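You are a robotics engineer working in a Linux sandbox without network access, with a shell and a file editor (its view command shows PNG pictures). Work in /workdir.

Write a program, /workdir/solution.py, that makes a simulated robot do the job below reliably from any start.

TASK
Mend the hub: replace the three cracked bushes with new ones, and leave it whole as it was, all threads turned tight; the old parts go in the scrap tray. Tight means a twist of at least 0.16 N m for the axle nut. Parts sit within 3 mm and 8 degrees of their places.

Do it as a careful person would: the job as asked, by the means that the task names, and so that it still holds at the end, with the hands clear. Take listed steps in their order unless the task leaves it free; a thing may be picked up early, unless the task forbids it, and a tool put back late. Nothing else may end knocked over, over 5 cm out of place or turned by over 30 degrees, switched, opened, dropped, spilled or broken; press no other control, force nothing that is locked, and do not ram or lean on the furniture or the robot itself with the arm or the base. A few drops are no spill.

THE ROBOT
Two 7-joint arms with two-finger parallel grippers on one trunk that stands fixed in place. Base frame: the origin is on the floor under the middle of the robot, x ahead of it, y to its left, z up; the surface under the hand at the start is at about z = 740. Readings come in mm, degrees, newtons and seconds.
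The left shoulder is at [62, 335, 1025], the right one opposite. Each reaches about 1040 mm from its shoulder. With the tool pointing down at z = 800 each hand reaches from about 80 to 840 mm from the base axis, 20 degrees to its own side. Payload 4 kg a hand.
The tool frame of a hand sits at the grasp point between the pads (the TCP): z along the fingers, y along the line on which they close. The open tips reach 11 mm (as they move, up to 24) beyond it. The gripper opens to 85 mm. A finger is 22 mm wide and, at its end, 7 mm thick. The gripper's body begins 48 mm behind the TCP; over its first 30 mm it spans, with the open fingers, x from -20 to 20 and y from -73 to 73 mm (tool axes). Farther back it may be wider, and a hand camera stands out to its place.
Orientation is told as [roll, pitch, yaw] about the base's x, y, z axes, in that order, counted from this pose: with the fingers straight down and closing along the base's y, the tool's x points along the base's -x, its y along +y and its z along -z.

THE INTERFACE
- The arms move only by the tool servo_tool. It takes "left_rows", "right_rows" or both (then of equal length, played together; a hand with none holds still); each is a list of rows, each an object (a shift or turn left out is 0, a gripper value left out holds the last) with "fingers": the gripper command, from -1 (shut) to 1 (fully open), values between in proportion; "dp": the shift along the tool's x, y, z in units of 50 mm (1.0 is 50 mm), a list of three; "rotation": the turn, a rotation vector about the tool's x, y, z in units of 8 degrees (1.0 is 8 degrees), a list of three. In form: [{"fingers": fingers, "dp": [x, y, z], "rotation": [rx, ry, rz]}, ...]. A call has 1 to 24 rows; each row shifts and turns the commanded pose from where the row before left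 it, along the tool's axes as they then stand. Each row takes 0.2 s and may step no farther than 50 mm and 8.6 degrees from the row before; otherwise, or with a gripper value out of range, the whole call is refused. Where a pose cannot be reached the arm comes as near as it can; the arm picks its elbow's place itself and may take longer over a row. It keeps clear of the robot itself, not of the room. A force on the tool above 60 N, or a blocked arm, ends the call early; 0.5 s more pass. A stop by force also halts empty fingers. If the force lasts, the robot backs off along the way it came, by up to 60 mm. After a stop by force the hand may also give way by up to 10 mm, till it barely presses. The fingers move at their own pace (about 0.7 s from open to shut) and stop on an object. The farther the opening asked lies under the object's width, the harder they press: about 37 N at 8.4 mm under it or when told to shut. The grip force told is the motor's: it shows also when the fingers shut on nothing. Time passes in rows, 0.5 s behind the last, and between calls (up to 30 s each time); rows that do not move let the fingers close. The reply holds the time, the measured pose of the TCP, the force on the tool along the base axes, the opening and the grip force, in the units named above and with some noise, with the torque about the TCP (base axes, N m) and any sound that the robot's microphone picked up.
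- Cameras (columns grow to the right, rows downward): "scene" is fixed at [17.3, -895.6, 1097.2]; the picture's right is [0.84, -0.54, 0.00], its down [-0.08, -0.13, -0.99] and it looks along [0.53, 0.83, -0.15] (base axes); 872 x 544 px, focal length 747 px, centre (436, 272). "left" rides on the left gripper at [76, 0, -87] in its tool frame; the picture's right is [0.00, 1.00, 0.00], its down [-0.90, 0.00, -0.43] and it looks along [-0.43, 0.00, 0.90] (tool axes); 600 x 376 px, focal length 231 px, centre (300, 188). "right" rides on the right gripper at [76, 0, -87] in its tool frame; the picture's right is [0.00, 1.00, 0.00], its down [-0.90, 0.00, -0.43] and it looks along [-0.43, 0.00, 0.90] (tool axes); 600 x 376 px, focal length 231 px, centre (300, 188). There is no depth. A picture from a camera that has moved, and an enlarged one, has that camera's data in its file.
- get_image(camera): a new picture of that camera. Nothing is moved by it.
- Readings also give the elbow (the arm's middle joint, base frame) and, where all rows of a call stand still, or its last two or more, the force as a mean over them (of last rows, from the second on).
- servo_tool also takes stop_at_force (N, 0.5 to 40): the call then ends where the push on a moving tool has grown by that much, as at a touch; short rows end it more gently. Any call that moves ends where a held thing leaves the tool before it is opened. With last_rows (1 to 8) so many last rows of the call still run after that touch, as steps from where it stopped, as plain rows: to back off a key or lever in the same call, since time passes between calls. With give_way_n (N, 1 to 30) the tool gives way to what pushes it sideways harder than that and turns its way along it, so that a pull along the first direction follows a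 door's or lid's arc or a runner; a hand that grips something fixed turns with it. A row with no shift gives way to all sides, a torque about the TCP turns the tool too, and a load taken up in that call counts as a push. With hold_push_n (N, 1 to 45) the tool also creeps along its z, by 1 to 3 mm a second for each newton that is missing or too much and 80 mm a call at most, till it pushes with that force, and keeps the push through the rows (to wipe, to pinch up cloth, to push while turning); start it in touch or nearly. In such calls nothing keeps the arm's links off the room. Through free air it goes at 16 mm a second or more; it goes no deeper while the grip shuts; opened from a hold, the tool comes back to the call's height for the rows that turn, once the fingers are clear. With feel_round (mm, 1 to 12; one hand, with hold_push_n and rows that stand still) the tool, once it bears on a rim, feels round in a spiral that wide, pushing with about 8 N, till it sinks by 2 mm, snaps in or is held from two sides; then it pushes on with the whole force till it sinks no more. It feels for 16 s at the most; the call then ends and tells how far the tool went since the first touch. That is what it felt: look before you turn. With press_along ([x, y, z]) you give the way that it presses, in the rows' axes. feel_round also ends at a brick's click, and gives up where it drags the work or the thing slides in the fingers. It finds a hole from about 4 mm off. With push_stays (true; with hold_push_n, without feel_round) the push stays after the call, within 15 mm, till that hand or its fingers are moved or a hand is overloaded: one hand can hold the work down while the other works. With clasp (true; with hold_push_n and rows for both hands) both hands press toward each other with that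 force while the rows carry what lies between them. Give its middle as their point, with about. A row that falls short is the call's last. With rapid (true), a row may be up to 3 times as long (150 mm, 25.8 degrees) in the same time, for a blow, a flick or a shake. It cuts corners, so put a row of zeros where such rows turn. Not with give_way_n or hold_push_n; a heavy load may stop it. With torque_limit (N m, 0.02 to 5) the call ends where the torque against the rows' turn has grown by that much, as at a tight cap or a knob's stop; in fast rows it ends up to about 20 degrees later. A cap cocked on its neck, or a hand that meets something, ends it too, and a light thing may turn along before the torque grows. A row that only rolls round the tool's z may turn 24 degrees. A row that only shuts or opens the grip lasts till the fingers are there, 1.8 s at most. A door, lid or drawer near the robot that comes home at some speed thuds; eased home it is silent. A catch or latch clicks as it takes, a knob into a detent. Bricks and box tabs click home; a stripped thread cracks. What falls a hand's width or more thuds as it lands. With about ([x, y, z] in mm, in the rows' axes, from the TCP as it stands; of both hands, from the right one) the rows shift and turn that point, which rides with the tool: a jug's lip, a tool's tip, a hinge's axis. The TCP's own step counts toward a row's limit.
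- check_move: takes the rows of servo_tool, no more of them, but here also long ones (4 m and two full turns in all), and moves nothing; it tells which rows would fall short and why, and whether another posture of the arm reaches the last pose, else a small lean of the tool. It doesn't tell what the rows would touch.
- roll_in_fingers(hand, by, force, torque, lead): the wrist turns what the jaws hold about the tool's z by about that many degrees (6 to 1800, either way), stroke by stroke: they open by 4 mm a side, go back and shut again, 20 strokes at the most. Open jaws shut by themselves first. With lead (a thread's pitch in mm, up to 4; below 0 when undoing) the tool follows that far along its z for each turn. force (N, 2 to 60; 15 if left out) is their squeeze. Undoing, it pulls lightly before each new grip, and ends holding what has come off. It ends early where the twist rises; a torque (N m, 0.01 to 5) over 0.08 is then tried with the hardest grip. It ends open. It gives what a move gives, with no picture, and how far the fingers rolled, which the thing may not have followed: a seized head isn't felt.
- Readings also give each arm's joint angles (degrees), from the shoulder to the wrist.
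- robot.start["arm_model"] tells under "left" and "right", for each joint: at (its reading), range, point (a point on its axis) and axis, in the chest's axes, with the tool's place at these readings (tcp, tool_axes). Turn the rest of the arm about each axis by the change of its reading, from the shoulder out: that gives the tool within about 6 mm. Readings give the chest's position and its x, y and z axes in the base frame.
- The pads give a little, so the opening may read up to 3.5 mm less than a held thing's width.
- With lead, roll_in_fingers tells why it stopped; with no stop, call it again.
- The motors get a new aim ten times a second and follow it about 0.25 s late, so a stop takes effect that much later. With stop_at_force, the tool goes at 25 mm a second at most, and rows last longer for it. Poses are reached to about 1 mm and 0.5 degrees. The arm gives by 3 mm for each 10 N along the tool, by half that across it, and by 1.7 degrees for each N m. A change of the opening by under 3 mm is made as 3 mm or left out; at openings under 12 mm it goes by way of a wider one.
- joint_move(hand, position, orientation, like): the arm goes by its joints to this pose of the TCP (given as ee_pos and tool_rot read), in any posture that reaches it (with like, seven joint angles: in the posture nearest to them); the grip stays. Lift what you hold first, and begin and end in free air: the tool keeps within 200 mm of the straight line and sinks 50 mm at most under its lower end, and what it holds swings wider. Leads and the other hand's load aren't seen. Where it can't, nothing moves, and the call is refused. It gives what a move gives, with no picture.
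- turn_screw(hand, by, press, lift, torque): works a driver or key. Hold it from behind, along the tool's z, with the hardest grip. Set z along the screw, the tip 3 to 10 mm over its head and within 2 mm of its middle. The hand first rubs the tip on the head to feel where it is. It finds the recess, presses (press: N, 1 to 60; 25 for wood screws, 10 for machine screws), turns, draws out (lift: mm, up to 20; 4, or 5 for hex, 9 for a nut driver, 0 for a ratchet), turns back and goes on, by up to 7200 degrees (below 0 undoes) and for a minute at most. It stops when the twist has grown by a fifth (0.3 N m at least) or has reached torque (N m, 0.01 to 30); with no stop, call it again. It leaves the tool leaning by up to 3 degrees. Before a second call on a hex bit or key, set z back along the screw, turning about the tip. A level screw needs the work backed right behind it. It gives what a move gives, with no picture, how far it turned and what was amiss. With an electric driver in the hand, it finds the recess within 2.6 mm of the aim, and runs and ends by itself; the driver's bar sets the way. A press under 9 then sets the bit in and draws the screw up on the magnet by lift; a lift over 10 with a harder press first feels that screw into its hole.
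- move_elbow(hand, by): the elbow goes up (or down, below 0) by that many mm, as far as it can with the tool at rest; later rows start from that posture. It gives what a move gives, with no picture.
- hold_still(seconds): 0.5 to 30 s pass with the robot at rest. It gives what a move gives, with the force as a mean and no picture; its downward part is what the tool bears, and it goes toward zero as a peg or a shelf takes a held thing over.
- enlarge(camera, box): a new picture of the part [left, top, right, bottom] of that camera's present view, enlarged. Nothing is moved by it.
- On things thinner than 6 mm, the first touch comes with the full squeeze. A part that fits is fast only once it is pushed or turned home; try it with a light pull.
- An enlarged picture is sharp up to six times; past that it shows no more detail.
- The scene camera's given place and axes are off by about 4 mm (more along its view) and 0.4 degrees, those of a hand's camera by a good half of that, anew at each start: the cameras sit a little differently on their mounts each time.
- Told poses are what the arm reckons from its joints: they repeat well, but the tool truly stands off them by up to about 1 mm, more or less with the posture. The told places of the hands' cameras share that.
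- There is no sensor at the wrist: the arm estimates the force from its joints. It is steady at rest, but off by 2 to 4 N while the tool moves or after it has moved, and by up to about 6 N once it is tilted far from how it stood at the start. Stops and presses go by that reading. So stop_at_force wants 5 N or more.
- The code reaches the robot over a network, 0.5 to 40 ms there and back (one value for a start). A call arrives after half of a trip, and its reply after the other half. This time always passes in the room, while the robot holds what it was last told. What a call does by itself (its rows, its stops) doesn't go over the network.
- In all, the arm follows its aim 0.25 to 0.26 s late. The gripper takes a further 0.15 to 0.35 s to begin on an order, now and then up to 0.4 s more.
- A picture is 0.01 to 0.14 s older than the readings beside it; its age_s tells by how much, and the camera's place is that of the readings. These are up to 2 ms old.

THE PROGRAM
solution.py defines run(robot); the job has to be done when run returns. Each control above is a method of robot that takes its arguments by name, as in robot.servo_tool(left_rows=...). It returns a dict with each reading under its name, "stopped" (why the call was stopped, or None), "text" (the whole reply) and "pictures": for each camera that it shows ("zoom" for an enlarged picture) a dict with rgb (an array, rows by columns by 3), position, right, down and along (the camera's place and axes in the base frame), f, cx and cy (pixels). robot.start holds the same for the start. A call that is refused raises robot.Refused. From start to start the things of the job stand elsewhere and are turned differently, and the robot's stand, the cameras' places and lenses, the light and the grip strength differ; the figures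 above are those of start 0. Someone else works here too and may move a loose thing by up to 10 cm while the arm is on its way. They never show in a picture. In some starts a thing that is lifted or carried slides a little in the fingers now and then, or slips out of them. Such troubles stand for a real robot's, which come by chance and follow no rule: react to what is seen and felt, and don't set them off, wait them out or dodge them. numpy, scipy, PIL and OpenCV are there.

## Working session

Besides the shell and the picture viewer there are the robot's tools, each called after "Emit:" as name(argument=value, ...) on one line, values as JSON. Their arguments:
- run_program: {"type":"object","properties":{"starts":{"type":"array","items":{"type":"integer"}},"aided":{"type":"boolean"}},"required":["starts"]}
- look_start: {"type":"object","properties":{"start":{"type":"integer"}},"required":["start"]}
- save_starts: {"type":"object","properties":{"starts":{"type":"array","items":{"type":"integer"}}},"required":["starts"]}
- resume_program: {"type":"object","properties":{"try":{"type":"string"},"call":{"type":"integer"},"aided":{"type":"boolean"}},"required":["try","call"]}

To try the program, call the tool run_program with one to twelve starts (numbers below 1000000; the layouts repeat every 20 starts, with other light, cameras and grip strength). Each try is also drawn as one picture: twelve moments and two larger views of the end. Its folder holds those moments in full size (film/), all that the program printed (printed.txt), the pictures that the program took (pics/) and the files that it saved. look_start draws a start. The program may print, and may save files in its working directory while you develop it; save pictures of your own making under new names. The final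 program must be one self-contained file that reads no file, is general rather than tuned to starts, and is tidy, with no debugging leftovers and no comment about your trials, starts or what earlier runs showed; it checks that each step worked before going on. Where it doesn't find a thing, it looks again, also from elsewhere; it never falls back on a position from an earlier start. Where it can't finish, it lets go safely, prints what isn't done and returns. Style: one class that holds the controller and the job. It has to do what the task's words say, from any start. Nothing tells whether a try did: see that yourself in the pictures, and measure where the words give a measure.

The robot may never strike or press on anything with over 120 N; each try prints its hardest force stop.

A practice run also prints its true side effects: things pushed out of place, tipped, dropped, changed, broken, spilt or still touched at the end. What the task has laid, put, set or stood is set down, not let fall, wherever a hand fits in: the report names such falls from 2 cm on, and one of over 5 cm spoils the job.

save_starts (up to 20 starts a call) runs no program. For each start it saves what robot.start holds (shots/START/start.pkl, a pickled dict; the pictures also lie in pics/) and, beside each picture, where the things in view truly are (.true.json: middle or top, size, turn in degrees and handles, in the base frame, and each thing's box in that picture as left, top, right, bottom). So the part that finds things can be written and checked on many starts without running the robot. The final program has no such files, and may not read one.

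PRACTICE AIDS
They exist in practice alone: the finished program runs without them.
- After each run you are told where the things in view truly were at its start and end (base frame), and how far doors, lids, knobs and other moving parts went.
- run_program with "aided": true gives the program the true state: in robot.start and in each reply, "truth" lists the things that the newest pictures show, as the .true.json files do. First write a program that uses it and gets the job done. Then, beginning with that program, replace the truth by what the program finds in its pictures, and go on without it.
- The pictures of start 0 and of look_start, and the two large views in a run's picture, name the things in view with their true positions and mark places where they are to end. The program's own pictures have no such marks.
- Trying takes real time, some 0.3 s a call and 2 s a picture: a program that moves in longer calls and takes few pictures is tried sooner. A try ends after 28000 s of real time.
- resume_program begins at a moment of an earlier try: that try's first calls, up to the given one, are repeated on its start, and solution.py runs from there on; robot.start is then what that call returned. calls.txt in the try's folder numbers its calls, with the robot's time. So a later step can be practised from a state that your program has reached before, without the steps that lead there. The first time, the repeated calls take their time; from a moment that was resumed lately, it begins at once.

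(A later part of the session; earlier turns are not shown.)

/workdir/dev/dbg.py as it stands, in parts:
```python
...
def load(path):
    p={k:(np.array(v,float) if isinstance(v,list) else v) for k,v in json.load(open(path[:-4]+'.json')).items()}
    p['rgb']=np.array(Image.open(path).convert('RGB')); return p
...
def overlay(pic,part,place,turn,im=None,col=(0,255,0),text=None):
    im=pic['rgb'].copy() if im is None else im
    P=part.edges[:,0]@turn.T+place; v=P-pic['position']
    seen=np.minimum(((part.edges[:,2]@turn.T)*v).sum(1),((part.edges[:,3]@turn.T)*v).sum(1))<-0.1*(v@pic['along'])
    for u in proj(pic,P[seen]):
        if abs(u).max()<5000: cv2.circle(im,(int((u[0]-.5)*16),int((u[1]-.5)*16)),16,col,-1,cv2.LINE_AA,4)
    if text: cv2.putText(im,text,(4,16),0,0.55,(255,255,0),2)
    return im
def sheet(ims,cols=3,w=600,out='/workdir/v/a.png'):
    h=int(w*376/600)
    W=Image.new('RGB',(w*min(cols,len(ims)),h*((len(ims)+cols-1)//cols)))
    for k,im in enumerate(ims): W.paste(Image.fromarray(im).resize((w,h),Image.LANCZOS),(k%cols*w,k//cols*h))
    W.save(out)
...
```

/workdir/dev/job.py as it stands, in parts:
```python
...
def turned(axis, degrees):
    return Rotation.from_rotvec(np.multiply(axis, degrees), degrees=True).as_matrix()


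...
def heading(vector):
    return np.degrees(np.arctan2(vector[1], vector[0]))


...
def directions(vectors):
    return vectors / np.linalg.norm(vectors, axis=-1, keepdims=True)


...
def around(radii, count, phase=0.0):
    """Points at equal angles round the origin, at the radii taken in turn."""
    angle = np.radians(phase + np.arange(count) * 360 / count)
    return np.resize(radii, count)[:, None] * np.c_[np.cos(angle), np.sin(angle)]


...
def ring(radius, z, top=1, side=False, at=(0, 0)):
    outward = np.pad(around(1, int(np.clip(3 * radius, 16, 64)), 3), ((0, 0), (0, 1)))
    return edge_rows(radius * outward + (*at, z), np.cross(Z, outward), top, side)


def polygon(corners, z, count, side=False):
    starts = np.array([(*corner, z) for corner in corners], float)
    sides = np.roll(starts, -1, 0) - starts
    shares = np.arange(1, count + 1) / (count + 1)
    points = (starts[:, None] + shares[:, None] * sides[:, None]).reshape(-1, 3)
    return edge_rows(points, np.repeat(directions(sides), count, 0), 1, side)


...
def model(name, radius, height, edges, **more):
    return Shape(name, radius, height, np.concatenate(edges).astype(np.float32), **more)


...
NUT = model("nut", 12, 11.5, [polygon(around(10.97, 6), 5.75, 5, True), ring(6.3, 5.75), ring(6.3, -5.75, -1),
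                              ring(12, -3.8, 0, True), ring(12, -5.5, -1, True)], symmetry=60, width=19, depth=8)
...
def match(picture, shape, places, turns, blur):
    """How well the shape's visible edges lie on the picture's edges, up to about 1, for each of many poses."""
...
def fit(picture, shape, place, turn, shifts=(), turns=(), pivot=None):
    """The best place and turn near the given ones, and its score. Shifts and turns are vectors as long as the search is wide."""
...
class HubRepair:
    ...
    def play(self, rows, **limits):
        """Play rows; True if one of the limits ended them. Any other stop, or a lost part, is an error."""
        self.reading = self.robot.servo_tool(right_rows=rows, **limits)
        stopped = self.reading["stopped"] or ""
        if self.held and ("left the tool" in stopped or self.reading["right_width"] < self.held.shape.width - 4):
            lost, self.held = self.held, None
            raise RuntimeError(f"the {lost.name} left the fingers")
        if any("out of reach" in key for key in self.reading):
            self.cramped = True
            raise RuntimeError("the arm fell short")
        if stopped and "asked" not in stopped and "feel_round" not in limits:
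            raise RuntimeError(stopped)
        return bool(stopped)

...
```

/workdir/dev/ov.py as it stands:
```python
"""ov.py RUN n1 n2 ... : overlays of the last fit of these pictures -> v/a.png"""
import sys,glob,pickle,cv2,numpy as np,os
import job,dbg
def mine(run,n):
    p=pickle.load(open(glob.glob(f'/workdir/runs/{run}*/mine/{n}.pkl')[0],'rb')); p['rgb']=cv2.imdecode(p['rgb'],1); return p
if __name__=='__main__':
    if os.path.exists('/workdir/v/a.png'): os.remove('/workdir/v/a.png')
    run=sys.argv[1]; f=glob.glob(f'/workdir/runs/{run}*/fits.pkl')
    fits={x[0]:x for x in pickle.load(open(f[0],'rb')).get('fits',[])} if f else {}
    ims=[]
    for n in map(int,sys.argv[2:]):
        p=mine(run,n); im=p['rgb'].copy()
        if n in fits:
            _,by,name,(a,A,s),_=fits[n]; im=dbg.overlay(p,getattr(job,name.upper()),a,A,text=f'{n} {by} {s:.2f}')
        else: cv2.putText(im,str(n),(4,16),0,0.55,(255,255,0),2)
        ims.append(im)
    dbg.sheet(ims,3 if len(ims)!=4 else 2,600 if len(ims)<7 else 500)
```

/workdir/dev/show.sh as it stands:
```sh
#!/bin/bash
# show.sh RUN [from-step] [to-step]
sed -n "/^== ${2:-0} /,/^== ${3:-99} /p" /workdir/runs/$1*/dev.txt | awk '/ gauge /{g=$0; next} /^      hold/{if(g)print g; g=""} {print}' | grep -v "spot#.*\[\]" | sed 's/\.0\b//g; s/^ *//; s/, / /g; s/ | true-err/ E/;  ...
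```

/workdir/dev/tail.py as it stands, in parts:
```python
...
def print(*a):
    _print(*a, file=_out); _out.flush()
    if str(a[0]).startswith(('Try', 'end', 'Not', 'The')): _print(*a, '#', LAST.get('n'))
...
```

Emit:
run_program(starts=[40,41,42,44,45,47], aided=true)

```text
start 40: the program ran to its end; ended at 133 s after 46 calls; force stops 0; side effects: rh nut is still touched; picture: runs/027_start40/film.png
truly, at the start (base frame, mm): damper bush middle [487.0, 70.0, 765.0], turned -179.0 degrees; damper bush middle [460.0, -26.0, 765.0], turned -30.0 degrees; damper bush middle [559.0, -257.0, 765.0], turned -97.0 degrees; sprocket carrier middle [453.0, -195.0, 844.0], turned -90.0 degrees; axle collar middle [453.0, -195.0, 876.0], turned -90.0 degrees; thick washer middle [453.0, -195.0, 886.0], turned -90.0 degrees; axle nut middle [453.0, -195.0, 894.0], turned -90.0 degrees; scrap top [378.0, -7.0, 756.0], turned -89.0 degrees; rear hub middle [453.0, -195.0, 828.0], turned -90.0 degrees; scrap tray middle [378.0, -7.0, 767.0], turned -89.0 degrees; rear hub board middle [428.0, -195.0, 750.0], turned -90.0 degrees
truly, at the end (base frame, mm): damper bush middle [487.0, 70.0, 765.0], turned -179.0 degrees; damper bush middle [460.0, -26.0, 765.0], turned -30.0 degrees; damper bush middle [559.0, -257.0, 765.0], turned -97.0 degrees; sprocket carrier middle [453.0, -195.0, 844.0], turned -90.0 degrees; axle collar middle [453.0, -195.0, 876.0], turned -90.0 degrees; thick washer middle [453.0, -195.0, 886.0], turned -90.0 degrees; axle nut middle [406.0, -192.0, 1047.0], turned -30.0 degrees; scrap top [378.0, -7.0, 756.0], turned -89.0 degrees; rear hub middle [453.0, -195.0, 828.0], turned -90.0 degrees; rear hub board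 middle [428.0, -195.0, 750.0], turned -90.0 degrees; scrap tray middle [378.0, -7.0, 767.0], turned -89.0 degrees; rear hub leaflet middle [750.0, -211.0, 873.0], turned -81.0 degrees
Trying to lay the nut aside: there is no free spot for the nut # 44
Trying to lay the nut aside: there is no free spot for the nut # 44
Trying to lay the nut aside: there is no free spot for the nut # 44
Trying to lay the nut aside: there is no free spot for the nut # 44
Trying to lay the nut aside: there is no free spot for the nut # 44
Trying to lay the nut aside: there is no free spot for the nut # 44
Trying to let go: there is no free spot for the nut # 44
Trying to let go: there is no free spot for the nut # 44
Trying to let go: there is no free spot for the nut # 44
Trying to let go: there is no free spot for the nut # 44
Trying to let go: there is no free spot for the nut # 44
Trying to let go: there is no free spot for the nut # 44
The nut is still in the fingers. # 44
Not done: lay the nut aside; lay the washer aside; lay the collar aside; take the carrier off; inspect the bushes; scrap cracked bush 1; scrap cracked bush 2; scrap cracked bush 3; fit new bush 1; fit new bush 2; fit new bush 3; put the carrier back; put the collar back; put the washer back; tighten the nut; see cracked bush 1 in the tray; see cracked bush 2 in the tray; see cracked bush 3 in the tray # 46
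end call 46 t 133.2 real 157 # 46

start 41: the program ran to its end; ended at 132 s after 46 calls; force stops 0; side effects: rh nut is still touched; picture: runs/027_start41/film.png
truly, at the start (base frame, mm): damper bush middle [473.0, 73.0, 765.0], turned 53.0 degrees; damper bush middle [445.0, 131.0, 765.0], turned 138.0 degrees; damper bush middle [342.0, -101.0, 765.0], turned 66.0 degrees; sprocket carrier middle [453.0, -145.0, 844.0], turned -90.0 degrees; axle collar middle [453.0, -145.0, 876.0], turned -90.0 degrees; thick washer middle [453.0, -145.0, 886.0], turned -90.0 degrees; axle nut middle [453.0, -145.0, 894.0], turned -90.0 degrees; scrap top [333.0, 50.0, 756.0], turned -90.0 degrees; scrap tray middle [333.0, 50.0, 767.0], turned -90.0 degrees; rear hub middle [453.0, -145.0, 828.0], turned -90.0 degrees
truly, at the end (base frame, mm): damper bush middle [473.0, 73.0, 765.0], turned 53.0 degrees; damper bush middle [445.0, 131.0, 765.0], turned 138.0 degrees; damper bush middle [342.0, -101.0, 765.0], turned 66.0 degrees; sprocket carrier middle [453.0, -145.0, 844.0], turned -90.0 degrees; axle collar middle [453.0, -145.0, 876.0], turned -90.0 degrees; thick washer middle [453.0, -145.0, 886.0], turned -90.0 degrees; axle nut middle [403.0, -144.0, 1046.0], turned -31.0 degrees; scrap top [333.0, 50.0, 756.0], turned -90.0 degrees; rear hub middle [453.0, -145.0, 828.0], turned -90.0 degrees; rear hub board middle [428.0, -145.0, 750.0], turned -90.0 degrees; scrap tray middle [333.0, 50.0, 767.0], turned -90.0 degrees; rear hub leaflet middle [710.0, -108.0, 873.0], turned -91.0 degrees
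Trying to lay the nut aside: there is no free spot for the nut # 44
Trying to lay the nut aside: there is no free spot for the nut # 44
Trying to lay the nut aside: there is no free spot for the nut # 44
Trying to lay the nut aside: there is no free spot for the nut # 44
Trying to lay the nut aside: there is no free spot for the nut # 44
Trying to lay the nut aside: there is no free spot for the nut # 44
Trying to let go: there is no free spot for the nut # 44
Trying to let go: there is no free spot for the nut # 44
Trying to let go: there is no free spot for the nut # 44
Trying to let go: there is no free spot for the nut # 44
Trying to let go: there is no free spot for the nut # 44
Trying to let go: there is no free spot for the nut # 44
The nut is still in the fingers. # 44
Not done: lay the nut aside; lay the washer aside; lay the collar aside; take the carrier off; inspect the bushes; scrap cracked bush 1; scrap cracked bush 2; scrap cracked bush 3; fit new bush 1; fit new bush 2; fit new bush 3; put the carrier back; put the collar back; put the washer back; tighten the nut; see cracked bush 1 in the tray; see cracked bush 2 in the tray; see cracked bush 3 in the tray # 46
end call 46 t 132.2 real 157 # 46

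start 42: the program ran to its end; ended at 920 s after 669 calls; force stops 0; side effects: none; picture: runs/027_start42/film.png
truly, at the start (base frame, mm): damper bush middle [514.0, 161.0, 753.0], turned 132.0 degrees; damper bush middle [571.0, 78.0, 765.0], turned -46.0 degrees; damper bush middle [556.0, -24.0, 765.0], turned -36.0 degrees; sprocket carrier middle [503.0, -145.0, 844.0], turned -90.0 degrees; axle collar middle [503.0, -145.0, 876.0], turned -90.0 degrees; thick washer middle [503.0, -145.0, 886.0], turned -90.0 degrees; axle nut middle [503.0, -145.0, 894.0], turned -90.0 degrees; cracked bush middle [532.0, -116.0, 825.0], turned -90.0 degrees; cracked bush middle [474.0, -116.0, 825.0], turned -90.0 degrees; scrap top [408.0, 5.0, 756.0], turned -7.0 degrees; rear hub middle [503.0, -145.0, 828.0], turned -90.0 degrees; rear hub board middle [478.0, -145.0, 750.0], turned -90.0 degrees; scrap tray middle [408.0, 5.0, 767.0], turned -7.0 degrees
truly, at the end (base frame, mm): damper bush middle [533.0, -174.0, 825.0], turned 176.0 degrees; damper bush middle [475.0, -117.0, 825.0], turned -136.0 degrees; damper bush middle [532.0, -116.0, 825.0], turned -141.0 degrees; sprocket carrier middle [504.0, -145.0, 844.0], turned -90.0 degrees; axle collar middle [504.0, -146.0, 876.0], turned 75.0 degrees; thick washer middle [504.0, -145.0, 886.0], turned -89.0 degrees; axle nut middle [592.0, -126.0, 758.0], turned 103.0 degrees; cracked bush middle [408.0, 4.0, 769.0], turned -90.0 degrees; cracked bush middle [373.0, 6.0, 769.0], turned 45.0 degrees; cracked bush middle [445.0, 0.0, 769.0], turned -45.0 degrees; scrap top [408.0, 4.0, 756.0], turned -7.0 degrees; rear hub middle [503.0, -146.0, 828.0], turned -90.0 degrees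; rear hub board middle [478.0, -145.0, 750.0], turned -90.0 degrees; scrap tray middle [408.0, 4.0, 767.0], turned -7.0 degrees; rear hub leaflet middle [803.0, -186.0, 873.0], turned -101.0 degrees
Trying to tighten the nut: the fingers met something over the nut # 367
Trying to tighten the nut: the fingers met something over the nut # 400
Trying to tighten the nut: the fingers met something over the nut # 506
Trying to tighten the nut: there is no room to grasp the nut # 508
Trying to tighten the nut: there is no room to grasp the nut # 560
Trying to tighten the nut: there is no room to grasp the nut # 668
Not done: tighten the nut; see cracked bush 1 in the tray; see cracked bush 2 in the tray; see cracked bush 3 in the tray # 669
end call 669 t 919.6 real 757 # 669

start 44: the program ran to its end; ended at 690 s after 346 calls; force stops 0; side effects: none; picture: runs/027_start44/film.png
truly, at the start (base frame, mm): damper bush middle [653.0, 112.0, 765.0], turned 45.0 degrees; damper bush middle [663.0, 58.0, 765.0], turned 45.0 degrees; damper bush middle [673.0, -124.0, 765.0], turned -119.0 degrees; sprocket carrier middle [553.0, -95.0, 844.0], turned -90.0 degrees; axle collar middle [553.0, -95.0, 876.0], turned -90.0 degrees; thick washer middle [553.0, -95.0, 886.0], turned -90.0 degrees; axle nut middle [553.0, -95.0, 894.0], turned -90.0 degrees; scrap top [433.0, 100.0, 756.0], turned -90.0 degrees; scrap tray middle [433.0, 100.0, 767.0], turned -90.0 degrees; rear hub middle [553.0, -95.0, 828.0], turned -90.0 degrees; rear hub board middle [528.0, -95.0, 750.0], turned -90.0 degrees
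truly, at the end (base frame, mm): damper bush middle [524.0, -66.0, 825.0], turned -60.0 degrees; damper bush middle [582.0, -66.0, 825.0], turned -150.0 degrees; sprocket carrier middle [554.0, -95.0, 844.0], turned -90.0 degrees; axle collar middle [554.0, -95.0, 876.0], turned -150.0 degrees; thick washer middle [554.0, -95.0, 886.0], turned -105.0 degrees; axle nut middle [553.0, -95.0, 894.0], turned 111.0 degrees; cracked bush middle [433.0, 100.0, 769.0], turned -135.0 degrees; cracked bush middle [433.0, 140.0, 769.0], turned -45.0 degrees; cracked bush middle [434.0, 64.0, 769.0], turned -121.0 degrees; scrap top [434.0, 100.0, 756.0], turned -90.0 degrees; rear hub middle [553.0, -95.0, 828.0], turned -90.0 degrees; rear hub board middle [528.0, -95.0, 750.0], turned -90.0 degrees; scrap tray middle [434.0, 100.0, 767.0], turned -90.0 degrees; rear hub leaflet middle [833.0, -120.0, 873.0], turned -83.0 degrees
Trying to tighten the nut: the nut is not tight on the washer # 324
The hub is mended. # 346
end call 346 t 689.9 real 639 # 346

start 45: the program ran to its end; ended at 408 s after 268 calls; force stops 0; side effects: none; picture: runs/027_start45/film.png
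truly, at the start (base frame, mm): damper bush middle [503.0, 188.0, 765.0], turned 94.0 degrees; damper bush middle [497.0, 267.0, 754.0], turned 5.0 degrees; damper bush middle [584.0, 263.0, 754.0], turned 1.0 degrees; sprocket carrier middle [503.0, -45.0, 844.0], turned -90.0 degrees; axle collar middle [503.0, -45.0, 876.0], turned -90.0 degrees; thick washer middle [503.0, -45.0, 886.0], turned -90.0 degrees; axle nut middle [503.0, -45.0, 894.0], turned -90.0 degrees; scrap top [383.0, 150.0, 756.0], turned -90.0 degrees; rear hub middle [503.0, -45.0, 828.0], turned -90.0 degrees; rear hub board middle [478.0, -45.0, 750.0], turned -90.0 degrees; scrap tray middle [383.0, 150.0, 767.0], turned -90.0 degrees
truly, at the end (base frame, mm): damper bush middle [532.0, -16.0, 825.0], turned 65.0 degrees; damper bush middle [497.0, 267.0, 754.0], turned 5.0 degrees; damper bush middle [662.0, 317.0, 754.0], turned -156.0 degrees; damper bush middle [474.0, -74.0, 825.0], turned -90.0 degrees; sprocket carrier middle [530.0, -240.0, 776.0], turned -90.0 degrees; axle collar middle [383.0, -241.0, 760.0], turned -120.0 degrees; thick washer middle [412.0, -177.0, 754.0], turned -59.0 degrees; axle nut middle [347.0, -156.0, 758.0], turned 148.0 degrees; cracked bush middle [383.0, 150.0, 769.0], turned -135.0 degrees; cracked bush middle [383.0, 113.0, 769.0], turned -45.0 degrees; cracked bush middle [384.0, 189.0, 769.0], turned -120.0 degrees; scrap top [384.0, 150.0, 756.0], turned -90.0 degrees; rear hub middle [503.0, -45.0, 828.0], turned -90.0 degrees; rear hub board middle [478.0, -45.0, 750.0], turned -90.0 degrees; scrap tray middle [384.0, 150.0, 767.0], turned -90.0 degrees; rear hub leaflet middle [770.0, 42.0, 873.0], turned -95.0 degrees
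Trying to fit new bush 2: the arm fell short # 212
Trying to fit new bush 2: the arm fell short # 223
Trying to fit new bush 2: the arm fell short # 234
Trying to fit new bush 2: the arm fell short # 245
Trying to fit new bush 2: the arm fell short # 256
Trying to fit new bush 2: the arm fell short # 267
Not done: fit new bush 2; fit new bush 3; put the carrier back; put the collar back; put the washer back; tighten the nut; see cracked bush 1 in the tray; see cracked bush 2 in the tray; see cracked bush 3 in the tray # 268
end call 268 t 407.5 real 376 # 268

start 47: the program ran to its end; ended at 130 s after 44 calls; force stops 0; side effects: rh nut is still touched; picture: runs/027_start47/film.png
truly, at the start (base frame, mm): damper bush middle [579.0, -164.0, 765.0], turned -158.0 degrees; damper bush middle [539.0, -70.0, 765.0], turned -46.0 degrees; damper bush middle [461.0, 113.0, 754.0], turned 178.0 degrees; sprocket carrier middle [453.0, -195.0, 844.0], turned -90.0 degrees; axle collar middle [453.0, -195.0, 876.0], turned -90.0 degrees; thick washer middle [453.0, -195.0, 886.0], turned -90.0 degrees; axle nut middle [453.0, -195.0, 894.0], turned -90.0 degrees; cracked bush middle [482.0, -166.0, 825.0], turned -90.0 degrees; cracked bush middle [424.0, -166.0, 825.0], turned -90.0 degrees; scrap top [333.0, 0.0, 756.0], turned -90.0 degrees; rear hub leaflet middle [742.0, -137.0, 873.0], turned -96.0 degrees; rear hub middle [453.0, -195.0, 828.0], turned -90.0 degrees; scrap tray middle [333.0, 0.0, 767.0], turned -90.0 degrees; rear hub board middle [428.0, -195.0, 750.0], turned -90.0 degrees; blue work shirt middle [660.0, 297.0, 788.0], its own corners (two of the hem, then the upper outer ends) [[633.0, 387.0, 748.0], [681.0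, 290.0, 746.0], [516.0, 349.0, 756.0], [705.0, 376.0, 745.0]], the middle of its top edge [649.0, 181.0, 748.0], 12% lying open; orange washing basket middle [639.0, 284.0, 782.0], turned -79.0 degrees
truly, at the end (base frame, mm): damper bush middle [579.0, -164.0, 765.0], turned -158.0 degrees; damper bush middle [539.0, -70.0, 765.0], turned -46.0 degrees; damper bush middle [461.0, 113.0, 754.0], turned 178.0 degrees; sprocket carrier middle [453.0, -195.0, 844.0], turned -90.0 degrees; axle collar middle [453.0, -195.0, 876.0], turned -90.0 degrees; thick washer middle [453.0, -195.0, 886.0], turned -90.0 degrees; axle nut middle [405.0, -196.0, 1045.0], turned -31.0 degrees; cracked bush middle [482.0, -166.0, 825.0], turned -90.0 degrees; cracked bush middle [424.0, -166.0, 825.0], turned -90.0 degrees; scrap top [333.0, 0.0, 756.0], turned -90.0 degrees; rear hub middle [453.0, -195.0, 828.0], turned -90.0 degrees; rear hub board middle [428.0, -195.0, 750.0], turned -90.0 degrees; scrap tray middle [333.0, 0.0, 767.0], turned -90.0 degrees; rear hub leaflet middle [742.0, -137.0, 873.0], turned -96.0 degrees
Trying to lay the nut aside: there is no free spot for the nut # 42
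Trying to lay the nut aside: there is no free spot for the nut # 42
Trying to lay the nut aside: there is no free spot for the nut # 42
Trying to lay the nut aside: there is no free spot for the nut # 42
Trying to lay the nut aside: there is no free spot for the nut # 42
Trying to lay the nut aside: there is no free spot for the nut # 42
Trying to let go: there is no free spot for the nut # 42
Trying to let go: there is no free spot for the nut # 42
Trying to let go: there is no free spot for the nut # 42
Trying to let go: there is no free spot for the nut # 42
Trying to let go: there is no free spot for the nut # 42
Trying to let go: there is no free spot for the nut # 42
The nut is still in the fingers. # 42
Not done: lay the nut aside; lay the washer aside; lay the collar aside; take the carrier off; inspect the bushes; scrap cracked bush 1; scrap cracked bush 2; scrap cracked bush 3; fit new bush 1; fit new bush 2; fit new bush 3; put the carrier back; put the collar back; put the washer back; tighten the nut; see cracked bush 1 in the tray; see cracked bush 2 in the tray; see cracked bush 3 in the tray # 44
end call 44 t 130.4 real 155 # 44
```

```bash
cd /workdir; dev/show.sh 027_start45 12 | grep -v spot | head -24; awk '/^205 /,/^214 /' runs/027_start45/trace.txt | sed 's/servo_tool//; s/(right hand)//; s/, / /g' | cut -c1-200; echo; dev/show.sh 027_start42 17 | grep -v spot | head -60
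```

```text
== 12 fit new bush 2 call 198 t 306.1 real 298
fit#202 look_at bush [598.2 258.5 754] d [8.8 -4.1 0] yaw 82.8 tilt 90 score 0.07 E [-63.8 -58.5 0]
fit#205 find_tray tray [386 149.6 767] d [-13.6 -8.6 0] yaw -89.9 tilt 0 score 0.90 E [2 -0.4 0]
Trying to fit new bush 2: the arm fell short
fit#216 find_tray tray [386 150.5 767] d [-13.5 -11.6 0] yaw -90.5 tilt 0 score 0.84 E [2 0.5 0]
Trying to fit new bush 2: the arm fell short
fit#227 find_tray tray [386 150.2 767] d [-13.5 -8 0] yaw -90.4 tilt 0 score 0.88 E [2 0.2 0]
Trying to fit new bush 2: the arm fell short
fit#238 find_tray tray [386.3 150 767] d [-13.3 -8.1 0] yaw -90.1 tilt 0 score 0.89 E [2.3 0 0]
Trying to fit new bush 2: the arm fell short
fit#249 find_tray tray [386.5 150 767] d [-13.1 -8.1 0] yaw -89.6 tilt 0 score 0.86 E [2.5 0 0]
Trying to fit new bush 2: the arm fell short
fit#260 find_tray tray [386.6 149.4 767] d [-12.9 -8.8 0] yaw -89.9 tilt 0 score 0.89 E [2.6 -0.6 0]
Trying to fit new bush 2: the arm fell short
== 13 withdraw call 267 t 403.8 real 374
Not done: fit new bush 2; fit new bush 3; put the carrier back; put the collar back; put the washer back; tighten the nut; see cracked bush 1 in the t
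end call 268 t 407.5 real 376

== 17 tighten the nut call 315 t 470.8 real 426
fit#318 look_at nut [380.9 -244.1 757.8] d [-0.5 0.3 0] yaw -12.4 tilt 0 score 0.94 E [0.9 -1.1 -0.2]
fit#326 gauge nut [499.6 -146 919.1] d [-0 0 -0.1] yaw -12.4 tilt 3.8 score 0.77 E [-3.4 -0 -4.9]
hold [0.4 -0 23.6] pitch -8.2 -> [-3.8 0.6 28.7] pitch -4.2
touch#329 in insert dz 5.8 F [0.9 -0.4 -1.1]
fit#333 look_at nut [505 -146.6 907] d [0.5 -0.1 3] yaw -17.3 tilt 0 score 0.20 E [-87 -20.6 149]
fit#335 look_at nut [508.2 -147.4 888.2] d [3.8 -1.1 -15.8] yaw 2.6 tilt 0 score 0.34 E [-83.8 -21.4 130.2]
fit#337 find_tray tray [410.9 -0.1 767] d [6.6 14.9 0] yaw -6.3 tilt 0 score 0.75 E [2.9 -4.1 0]
fit#346 look_at nut [456.3 -52 768.6] d [8.4 -2 0] yaw -264 tilt 83 score 0.32 E [-135.7 74 10.6]
fit#350 look_at nut [390.4 -48.6 768.6] d [-8.8 -10.5 0] yaw 82.7 tilt 83 score 0.25 E [-201.6 77.4 10.6]
fit#353 look_at nut [384.8 11.4 768.6] d [1.4 -9.9 0] yaw 20 tilt 83 score 0.31 E [-207.2 137.4 10.6]
fit#363 look_at nut [434.9 52.5 764.6] d [2.4 -4.3 0] yaw 83.4 tilt 83 score 0.50 E [-157.1 178.5 6.6]
fit#365 look_at nut [469.7 19.2 768.6] d [0.3 -4.7 0] yaw -183.9 tilt 83 score 0.65 E [-122.3 145.2 10.6]
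touch#367 in reach_for dz 11 F [1 -1 -0.6]
Trying to tighten the nut: the fingers met something over the nut
fit#369 look_at nut [465.5 4.2 768.6] d [-4.3 -15 0] yaw -184.4 tilt 83 score 0.59 E [-126.5 130.2 10.6]
fit#371 look_at nut [504 -147.2 891] d [-0.4 -0.8 -13] yaw -8 tilt 0 score 0.27 E [-88 -21.2 133]
fit#373 find_tray tray [412.5 0.5 767] d [8.1 11.8 0] yaw -6.7 tilt 0 score 0.76 E [4.5 -3.5 0]
fit#382 look_at nut [388.8 -47.3 768.6] d [-9.4 -9.3 0] yaw 84.5 tilt 83 score 0.27 E [-203.2 78.7 10.6]
fit#385 look_at nut [453.7 -50.3 768.6] d [10 -7.1 0] yaw 84.6 tilt 83 score 0.34 E [-138.3 75.7 10.6]
fit#387 look_at nut [473.7 15.6 768.6] d [1 -1.4 0] yaw -201.8 tilt 83 score 0.24 E [-118.3 141.6 10.6]
fit#398 look_at nut [468.9 19.5 768.6] d [-0.6 -4.1 0] yaw -185.8 tilt 83 score 0.61 E [-123.1 145.5 10.6]
touch#400 in reach_for dz 10.4 F [0.7 0.4 -1.3]
Trying to tighten the nut: the fingers met something over the nut
fit#402 look_at nut [465.2 4.3 768.6] d [-3.7 -15.2 0] yaw -181 tilt 83 score 0.58 E [-126.8 130.3 10.6]
fit#404 look_at nut [504.3 -147.8 890.3] d [-0.1 -1.5 -13.7] yaw -11.1 tilt 0 score 0.26 E [-87.7 -21.8 132.3]
fit#406 find_tray tray [412.9 -0.5 767] d [6.6 14.6 0] yaw -7.3 tilt 0 score 0.80 E [4.9 -4.5 0]
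fit#415 look_at nut [479.2 30.7 764.6] d [0.5 10.3 0] yaw -176.9 tilt 83 score 0.26 E [-112.8 156.7 6.6]
fit#419 look_at nut [383.2 -48.2 768.6] d [-9.5 -10.9 0] yaw 90 tilt 83 score 0.25 E [-208.8 77.8 10.6]
fit#422 look_at nut [456.2 -51.5 768.6] d [11.5 -8.1 0] yaw -257.3 tilt 83 score 0.34 E [-135.8 74.5 10.6]
fit#433 look_at nut [433.1 52 764.6] d [3.5 -5.3 0] yaw 83.4 tilt 83 score 0.43 E [-158.9 178 6.6]
fit#435 look_at nut [468.1 14.5 768.6] d [-1.3 -9.4 0] yaw -189.7 tilt 83 score 0.53 E [-123.9 140.5 10.6]
fit#452 look_at nut [468.2 17 768.6] d [-1 -4.9 0] yaw -184 tilt 83 score 0.59 E [-123.8 143 10.6]
fit#454 look_at nut [477.5 -16.6 768.6] d [10.4 -10.3 0] yaw -186.8 tilt 83 score 0.30 E [-114.5 109.4 10.6]
fit#472 look_at nut [465.1 -0.9 768.6] d [-1.5 0.3 0] yaw -156.4 tilt 83 score 0.32 E [-126.9 125.1 10.6]
fit#474 look_at nut [457.2 -50.7 768.6] d [11.8 -7 0] yaw -266.2 tilt 83 score 0.39 E [-134.8 75.3 10.6]
fit#477 look_at nut [389 -48.1 768.6] d [-10.3 -10.1 0] yaw 85.7 tilt 83 score 0.26 E [-203 77.9 10.6]
fit#487 look_at nut [465.8 12 768.6] d [-3.7 -11.2 0] yaw -188 tilt 83 score 0.52 E [-126.2 138 10.6]
fit#504 look_at nut [469.2 20.2 768.6] d [-0.1 -2.3 0] yaw -184.7 tilt 83 score 0.60 E [-122.8 146.2 10.6]
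touch#506 in reach_for dz 10.4 F [0.9 0.6 -0.4]
Trying to tighten the nut: the fingers met something over the nut
fit#508 look_at nut [468.2 15.8 768.6] d [-1 -4.5 0] yaw -187.9 tilt 83 score 0.61 E [-123.8 141.8 10.6]
Trying to tighten the nut: there is no room to grasp the nut
fit#510 look_at nut [473.8 12 768.6] d [5.6 -3.8 0] yaw -179.6 tilt 83 score 0.26 E [-118.2 138 10.6]
fit#512 look_at nut [505 -147.2 891.9] d [0.6 -0.8 -12.1] yaw -1.2 tilt 0 score 0.21 E [-87 -21.2 133.9]
fit#515 find_tray tray [410.5 0.9 767] d [6.4 12.1 0] yaw -7.2 tilt 0 score 0.75 E [2.5 -3.1 0]
fit#524 look_at nut [453.1 -43.5 768.6] d [10.5 -0.7 0] yaw 88.6 tilt 83 score 0.31 E [-138.9 82.5 10.6]
fit#527 look_at nut [475.2 3.9 768.6] d [9.2 5.7 0] yaw -194.7 tilt 83 score 0.31 E [-116.8 129.9 10.6]
fit#529 look_at nut [389 -48.1 768.6] d [-8.7 -10.3 0] yaw 84.7 tilt 83 score 0.24 E [-203 77.9 10.6]
fit#539 look_at nut [466.5 10.6 768.6] d [-3.6 -14.6 0] yaw -194 tilt 83 score 0.53 E [-125.5 136.6 10.6]
fit#542 look_at nut [464.7 -23.9 768.6] d [1.3 4.1 0] yaw -183.7 tilt 83 score 0.44 E [-127.3 102.1 10.6]
fit#560 look_at nut [469.7 16.9 768.6] d [-0.3 -6.8 0] yaw -183.2 tilt 83 score 0.69 E [-122.3 142.9 10.6]
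Trying to tighten the nut: there is no room to grasp the nut
fit#562 look_at nut [475.3 16.8 768.6] d [5.6 -0.1 0] yaw -187.6 tilt 83 score 0.23 E [-116.7 142.8 10.6]
fit#564 look_at nut [501.4 -144.2 896.2] d [-3 2.1 -7.8] yaw -30.4 tilt 0 score 0.35 E [-90.6 -18.2 138.2]
fit#567 find_tray tray [411.8 0.3 767] d [7.6 11.7 0] yaw -6.7 tilt 0 score 0.77 E [3.8 -3.7 0]
fit#576 look_at nut [455.8 -51 768.6] d [10.1 -7.5 0] yaw -258.5 tilt 83 score 0.36 E [-136.2 75 10.6]
fit#578 look_at nut [478.9 0 768.6] d [12.5 2.7 0] yaw -186.5 tilt 83 score 0.35 E [-113.1 126 10.6]
fit#580 look_at nut [390.1 -48.4 768.6] d [-5.2 -10.9 0] yaw 80.3 tilt 83 score 0.28 E [-201.9 77.6 10.6]
fit#590 look_at nut [466.4 15.5 768.6] d [-3 -9.8 0] yaw -187.5 tilt 83 score 0.51 E [-125.6 141.5 10.6]
```

```bash
cd /workdir; dev/show.sh 027_start44 17 18 | grep -v spot | head -20; awk '/^300 /,/^336 /' runs/027_start44/trace.txt | grep -v goal | sed 's/servo_tool//; s/(right hand)//; s/, / /g' | cut -c1-230 | tail -22
```

```text
== 17 tighten the nut call 295 t 460.8 real 403
fit#298 look_at nut [407.7 -204.5 757.8] d [0.1 -0.1 0] yaw -9.5 tilt 0 score 0.96 E [1.7 0.5 -0.2]
fit#306 gauge nut [555.1 -94.4 923.4] d [-0 -0 0.1] yaw -9.5 tilt 0.3 score 0.67 E [1.1 0.6 0.4]
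hold [-0.3 -0 22.2] pitch 0.4 -> [-0.3 -0.2 22.2] pitch 0.2
touch#309 in insert dz 4.2 F [2.4 1.1 0.6]
fit#313 look_at nut [554.5 -94.6 904.7] d [0 0.1 0.7] yaw -9.6 tilt 0 score 0.98 E [1.5 0.4 0.7]
fit#324 look_at nut [554.9 -94.7 899.6] d [0.3 -0.2 5.8] yaw -3 tilt 0 score 1.00 E [1.9 0.3 -0.4]
Trying to tighten the nut: the nut is not tight on the washer
fit#326 look_at nut [554.8 -94.7 899.5] d [-0.1 0 -0.1] yaw -3.4 tilt 0 score 0.99 E [1.8 0.3 -0.5]
fit#336 look_at nut [554.7 -94.5 893.8] d [0 -0 0.1] yaw 21.6 tilt 0 score 0.91 E [1.7 0.5 -0.2]
== 18 see cracked bush 1 in the tray call 336 t 680.3 real 631
316  3 [('stop_at_force' 6)] t 483.8 p [552.5 -97.4 927.8] r [-0.1 -8.0 50.1] F [2.3 -2.2 0.3] w 31.2 J [26 33 5 85 -7 56 -148]  
317  15 [] t 489.3 p [552.5 -97.4 927.6] r [7.3 -3.9 -9.7] F [1.7 -0.3 -1.0] w 31.2 J [-14 62 -86 83 64 82 102]  
318  15 [('torque_limit' 0.25)] t 495.8 p [551.9 -97.2 925.4] r [-7.8 0.7 146.8] F [1.0 -1.2 -0.2] w 19.6 J [41 35 29 86 -24 59 -38] stopped in row 11 : the torque grew by the amount asked; the commanded pose is now the measured o
319 roll_in_fingers 0 [('hand' 'right') ('by' 720) ('lead' 1.75) ('torque' 0.4)] t 555.0 p [552.0 -97.6 925.4] r [-8.1 1.3 147.4] F [0.7 -1.5 -0.1] w 30.0 J [31 33 13 86 -13 56 -46]  
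320 roll_in_fingers 0 [('hand' 'right') ('by' 720) ('lead' 1.75) ('torque' 0.4)] t 572.1 p [549.6 -98.6 930.0] r [-8.4 3.1 163.1] F [1.7 -0.6 0.5] w 0.0 J [28 32 8 86 -11 55 -32] the grip shut on nothing 
321 roll_in_fingers 0 [('hand' 'right') ('by' 720) ('lead' 1.75) ('torque' 0.4)] t 574.2 p [549.7 -98.6 930.0] r [-8.4 3.2 163.1] F [1.9 -0.9 0.4] w 0.0 J [28 32 8 86 -11 55 -32] the jaws are shut and hold nothing 
322  3 [] t 575.3 p [550.1 -98.8 964.7] r [0.2 3.4 163.5] F [2.7 -1.0 -1.8] w 0.0 J [33 34 12 76 -4 69 -38]  
323  2 [] t 576.8 p [554.3 -95.1 950.1] r [0.1 -0.1 170.4] F [0.9 -0.2 0.8] w 30.8 J [30 37 9 73 -6 71 -31]  
325  1 [] t 577.6 p [555.3 -94.5 956.1] r [0.1 0.0 177.1] F [1.6 -1.2 -1.8] w 30.8 J [29 36 8 72 -5 72 -25]  
327  1 [] t 578.5 p [555.3 -94.3 956.3] r [0.1 0.0 176.5] F [1.7 -0.9 -1.6] w 30.8 J [30 36 8 72 -5 72 -25]  
328  6 [('stop_at_force' 8)] t 580.4 p [554.7 -94.1 927.6] r [0.1 -0.1 176.5] F [3.1 0.1 0.5] w 30.8 J [30 38 7 75 -5 68 -25]  
329  3 [('stop_at_force' 6)] t 581.5 p [554.8 -94.0 921.8] r [0.1 -0.1 176.5] F [2.1 0.5 -0.2] w 30.8 J [30 38 7 75 -5 67 -25]  
330  10 [] t 585.1 p [555.5 -94.6 922.5] r [0.3 0.1 -3.2] F [2.0 -0.8 -0.3] w 30.8 J [-5 56 -70 74 52 83 117]  
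331  16 [('torque_limit' 0.25)] t 588.1 p [554.3 -96.3 922.2] r [0.0 0.1 -65.1] F [2.1 -0.6 0.3] w 18.8 J [12 40 -24 75 17 68 78] stopped in row 6 : the torque grew by the amount asked; the commanded pose is now the measured one 
332 roll_in_fingers 0 [('hand' 'right') ('by' 720) ('lead' 1.75) ('torque' 0.4)] t 636.5 p [553.8 -95.4 918.7] r [0.0 -0.5 115.1] F [1.7 -0.4 -0.6] w 29.3 J [34 38 17 76 -12 67 -81]  
333 roll_in_fingers 0 [('hand' 'right') ('by' 720) ('lead' 1.75) ('torque' 0.4)] t 678.0 p [553.6 -95.7 916.8] r [0.5 -0.6 81.8] F [1.1 -1.1 -0.8] w 29.3 J [38 39 24 77 -17 68 -111] the twist at the wrist rose to the torque asked 
334  2 [] t 678.9 p [553.8 -95.0 952.3] r [-0.1 -0.6 81.8] F [1.8 -0.1 -0.8] w 29.3 J [38 37 25 74 -16 72 -112]  
335  4 [] t 680.3 p [554.6 -93.5 950.6] r [-0.2 -0.2 56.3] F [1.1 -0.5 1.3] w 31.9 J [42 38 31 74 -19 73 -135]  
337  10 [] t 683.0 p [434.5 138.2 830.4] r [0.3 0.3 86.6] F [3.4 0.1 0.1] w 40.1 J [61 52 21 68 -18 64 -133]  
340  3 [] t 684.5 p [433.8 64.7 830.0] r [-0.2 -0.4 86.5] F [0.8 0.3 -1.2] w 40.1 J [58 45 21 84 -18 54 -126]  
343  2 [] t 685.6 p [435.6 101.1 829.9] r [-0.2 0.4 86.5] F [1.3 -2.8 -0.3] w 40.1 J [60 48 21 76 -18 59 -130]  
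346  17 [] t 689.9 p [503.0 -94.6 1066.9] r [0.0 12.7 -179.7] F [1.7 0.1 -2.3] w 85.1 J [36 18 6 82 5 69 -32]  
```

```bash
cd /workdir/dev; cat > stat.py <<'E'
"""stat.py RUNGLOB... : score / error statistics of the fits"""
import sys,glob,re,numpy as np,collections
D=collections.defaultdict(list)
for g in sys.argv[1:]:
  for f in sorted(glob.glob(f'/workdir/runs/{g}*/dev.txt')):
    L=open(f).read().split('\n')
    for i,l in enumerate(L):
        m=re.match(r'\s*fit#(\d+) (\w+) (\w+) \[(.*?)\] d .* tilt ([\d.]+) score ([-\d.]+) \| true-err \[(.*?)\]',l)
        if not m: continue
        if m[2] in('gauge','calibrate') and i+1<len(L) and f'fit#{m[1]} ' in L[i+1]: continue
        e=np.array(eval(m[7])); p=eval(m[4])
        key=(m[2],m[3],'' if m[2]!='look_at' else 'hub' if p[2]>810 else 'lie' if 45<float(m[5])<135 else 'free','ok' if np.linalg.norm(e)<9 else 'FALSE')
        D[key].append((float(m[6]),*e,f.split('/')[3][:3]+'s'+f.split('/')[3][9:]+'#'+m[1]))
for k in sorted(D):
    a=np.array([x[:4] for x in D[k]]); n=[x[4] for x in D[k]]
    if k[3]=='ok': print(*k[:3],len(a),'score',a[:,0].min(),n[a[:,0].argmin()],np.median(a[:,0]).round(2),'err mean',a[:,1:].mean(0).round(1),'sd',a[:,1:].std(0).round(1),'max',np.linalg.norm(a[:,1:],axis=1).max().round(1),n[np.linalg.norm(a[:,1:],axis=1).argmax()])
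    else: print(*k,len(a),'max score',a[:,0].max(),n[a[:,0].argmax()])
E
mv stat.py stats.py; python3 stats.py 023 025 027; python3 - <<'E'
import ov,dbg,job,pickle,glob,cv2
ims=[]
for run,n in (('027_start42',326),('023',45),('027_start44',306),('025',343)):
    p=ov.mine(run,n); f={x[0]:x for x in pickle.load(open(glob.glob(f'/workdir/runs/{run}*/fits.pkl')[0],'rb'))['fits']}
    _,by,name,(a,A,s),_=f[n]; ims.append(dbg.overlay(p,job.NUT,a,A,text=f'{n} {s:.2f}'))
dbg.sheet(ims,2,800)
E
```

```text
calibrate nut  21 score 0.89 027s40#15 0.94 err mean [0.6 0.1 1.1] sd [1.7 1.8 2. ] max 6.7 027s41#15
find_hub board  FALSE 1 max score 0.53 027s41#4
find_hub board  6 score 0.79 027s40#4 0.82 err mean [ 2.5 -0.3 -4. ] sd [1.4 1.7 0. ] max 6.8 027s45#4
find_tray tray  21 score 0.75 027s42#337 0.86 err mean [ 2.7 -1.6  0. ] sd [1.6 2.  0. ] max 6.8 027s45#6
gauge bush  23 score 0.69 027s42#213 0.85 err mean [ 0.9 -0.1 -1.2] sd [0.8 1.  0.4] max 3.1 027s44#209
gauge carrier  7 score 0.7 027s42#265 0.74 err mean [ 1.2  0.  -0.8] sd [0.4 0.7 0.2] max 1.9 027s44#246
gauge collar  7 score 0.83 027s42#285 0.89 err mean [ 1.1  0.4 -1.4] sd [0.6 0.8 0.4] max 3.0 027s44#84
gauge nut  7 score 0.67 027s44#306 0.81 err mean [ 1.   0.3 -1.7] sd [2.  0.8 1.7] max 6.0 027s42#326
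gauge washer  7 score 0.85 027s44#288 0.91 err mean [ 1.1 -0.2 -1.2] sd [0.6 1.  0.7] max 3.2 027s42#63
look_at bush free FALSE 1 max score 0.53 023s15#252
look_at bush free 28 score 0.75 023s15#194 0.84 err mean [1.2 0.  0. ] sd [0.6 0.7 0. ] max 2.4 027s42#204
look_at bush hub FALSE 2 max score 0.17 023s15#236
look_at bush hub 22 score 0.64 027s42#163 0.78 err mean [ 1.2 -0.1 -1. ] sd [0.7 0.9 0.3] max 2.9 027s42#202
look_at bush lie FALSE 10 max score 0.39 023s15#286
look_at bush lie 9 score 0.41 023s15#272 0.66 err mean [ 0.2 -0.3  0. ] sd [0.5 0.5 0. ] max 1.2 023s15#272
look_at carrier free 8 score 0.86 027s42#115 0.9 err mean [ 0.8 -0.2  0. ] sd [0.6 1.2 0. ] max 2.6 027s42#257
look_at carrier hub 11 score 0.74 027s42#97 0.82 err mean [ 1.3  0.2 -0.2] sd [0.4 0.8 0.3] max 2.1 027s44#94
look_at collar free 7 score 0.87 027s42#277 0.93 err mean [ 1. -0.  0.] sd [0.6 0.7 0. ] max 2.3 027s42#277
look_at collar hub 7 score 0.73 027s45#74 0.77 err mean [ 1.3 -0.1 -1.2] sd [0.7 0.9 0.5] max 2.6 027s42#74
look_at nut free 7 score 0.94 027s42#318 0.99 err mean [ 1.2  0.  -0.2] sd [0.3 0.8 0. ] max 2.0 027s42#52
look_at nut hub FALSE 6 max score 0.35 027s42#564
look_at nut hub 13 score 0.84 027s47#21 0.94 err mean [ 0.9  0.2 -0.3] sd [0.7 0.7 0.3] max 2.4 027s42#21
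look_at nut lie FALSE 45 max score 0.69 027s42#560
look_at washer free 7 score 0.95 027s42#299 0.99 err mean [ 1.3 -0.3  0. ] sd [0.3 1.  0. ] max 2.6 027s42#70
look_at washer hub 7 score 0.76 027s42#55 0.85 err mean [ 1.3  0.1 -0.8] sd [0.4 0.9 0.2] max 2.3 027s42#55
tray_stands tray  24 score 0.45 027s44#124 0.66 err mean [1.7 0.2 0. ] sd [0.9 1.6 0. ] max 4.3 027s45#147
```

View /workdir/v/a.png

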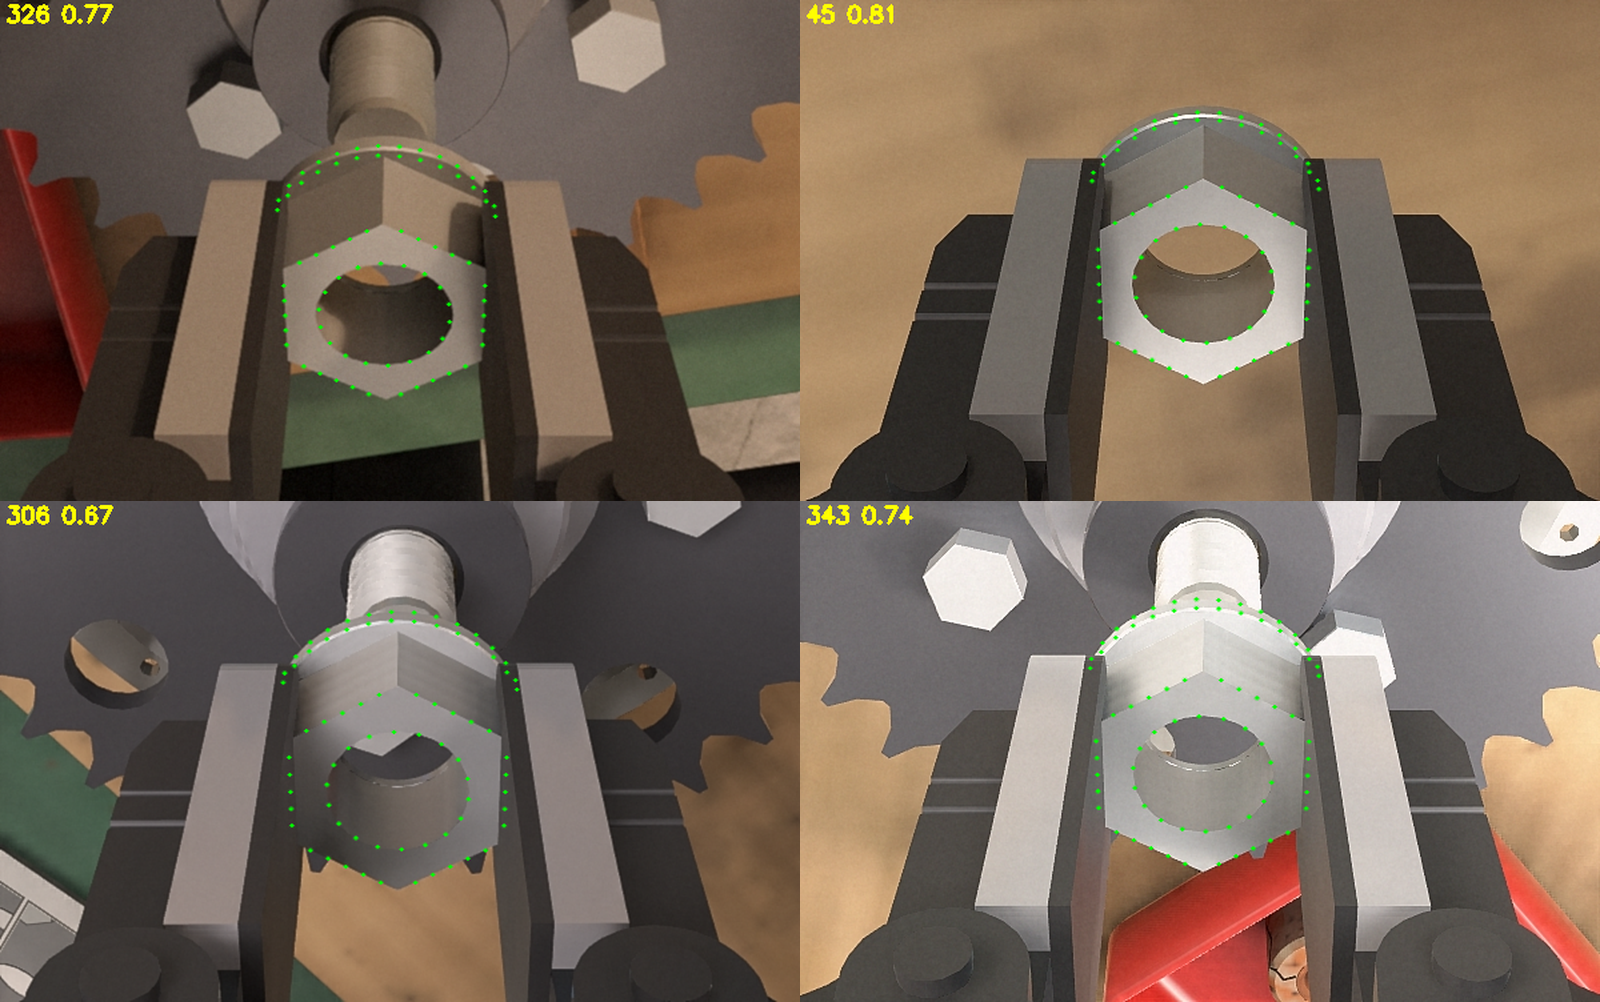

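```bash
cd /workdir/dev; dev=1; head -8 ../runs/027_start41/dev.txt | cut -c1-200; grep -h "mount" ../runs/027*/dev.txt; cat > t5.py <<'E'
import ov,dbg,job,pickle,glob,cv2,numpy as np
from job import *
cases=(('027_start42',326),('023',45),('027_start44',306),('025',343),('027_start42',45),('027_start44',45),('027_start45',45))
def prof(shape):
  for run,n in cases:
    p=ov.mine(run,n); p.pop('fields',None)
    f=[x for x in pickle.load(open(glob.glob(f'/workdir/runs/{run}*/fits.pkl')[0],'rb'))['fits'] if x[0]==n]
    a,A,s=f[-1][3]; closing=p['tool'][1][:,1]
    t=[t for t in p['truth'] if 'nut' in t['name']][0]['centre']
    A0=turned(Z,heading(A[:,1])-90)
    top=a+A[:,2]*5.75; ray=directions(top-p['position']); base=top+ray*((np.array(t)+5.75*Z-top)@ray)-5.75*Z
    out=[]
    for d in range(-4,7):
        out.append(fit(p,shape,base+d*ray,A0,[0.5*np.cross(ray,closing),0.4*closing],[5*closing],base+d*ray+5.75*Z)[2])
    print(run,n,np.round(out,2),range(-4,7)[int(np.argmax(out))])
if __name__=='__main__':
  prof(NUT)
  hexa=polygon(around(10.97, 6), 5.75, 5, True)
  print(); prof(model("nut",12,11.5,[hexa[np.abs(hexa[:,1,0])<0.9],ring(6.3,5.75),ring(6.3,5.75),ring(6.3,-5.75,-1)]))
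E
python3 t5.py; python3 ov.py 027_start41 4
```

```text
== 0 find the things call 0 t 0.0 real 0
    fit#4 find_hub board [376.5, -147.7, 746.0] d [-123.5, -47.7, 0.0] yaw 0.3 tilt 0.0 score 0.53 | true-err [-51.5, -2.7, -4.0] tyaw -90.0 ttilt 0
    spot#4 carrier [([452.0, -147.0, 844.0], 0, 0.78, 0.04)]
    fit#6 find_tray tray [332.0, 51.3, 767.0] d [0.5, -4.7, 0.0] yaw -89.2 tilt 0.0 score 0.82 | true-err [-1.0, 1.3, 0.0] tyaw -90.0 ttilt 0
    spot#7 bush []
    spot#8 bush []
    spot#9 bush [([340.0, -102.0, 765.0], 0, 1.03, 0.03), ([364.0, -84.0, 766.0], 90, 0.4, 0.23), ([365.0, -209.0, 766.0], 90, 0.42, 0.24), ([307.0, -183.0, 766.0], 90, 0.52, 0.19), ([322.0, -182.0, 7
    spot#10 bush [([471.0, -110.0, 861.0], 90, 0.44, 0.01), ([516.0, -59.0, 766.0], 90, 0.41, 0.32), ([488.0, -125.0, 861.0], 90, 0.41, 0.02), ([392.0, -59.0, 766.0], 90, 0.39, 0.26), ([490.0, -164.0,
  mount [-0.46, 2.17, 0.32] hub [453.07, -193.99, 844.0]
  mount [-1.71, -2.29, 5.94] hub [452.41, -144.65, 844.0]
  mount [0.94, -0.03, -0.58] hub [504.27, -146.67, 844.0]
  mount [-0.55, 0.81, 1.48] hub [554.28, -94.81, 844.0]
  mount [-3.68, -0.74, 0.79] hub [504.11, -44.34, 844.0]
  mount [-2.05, -0.67, 1.49] hub [453.39, -195.01, 844.0]
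027_start42 326 [0.6  0.66 0.71 0.76 0.77 0.75 0.74 0.76 0.76 0.76 0.76] 0
023 45 [0.65 0.64 0.71 0.79 0.82 0.81 0.8  0.81 0.81 0.8  0.79] 0
027_start44 306 [0.53 0.54 0.55 0.62 0.67 0.67 0.64 0.64 0.65 0.64 0.62] 0
025 343 [0.65 0.65 0.63 0.7  0.74 0.73 0.7  0.69 0.7  0.69 0.67] 0
027_start42 45 [0.64 0.63 0.62 0.7  0.77 0.82 0.83 0.8  0.79 0.8  0.79] 2Traceback (most recent call last):
  File "/workdir/dev/t5.py", line 17, in <module>
    prof(NUT)
    ~~~~^^^^^
  File "/workdir/dev/t5.py", line 6, in prof
    p=ov.mine(run,n); p.pop('fields',None)
  File "/workdir/dev/ov.py", line 5, in mine
    p=pickle.load(open(glob.glob(f'/workdir/runs/{run}*/mine/{n}.pkl')[0],'rb')); p['rgb']=cv2.imdecode(p['rgb'],1); return p
                       ~~~~~~~~~~~~~~~~~~~~~~~~~~~~~~~~~~~~~~~~~~~~~~~^^^
IndexError: list index out of range
```

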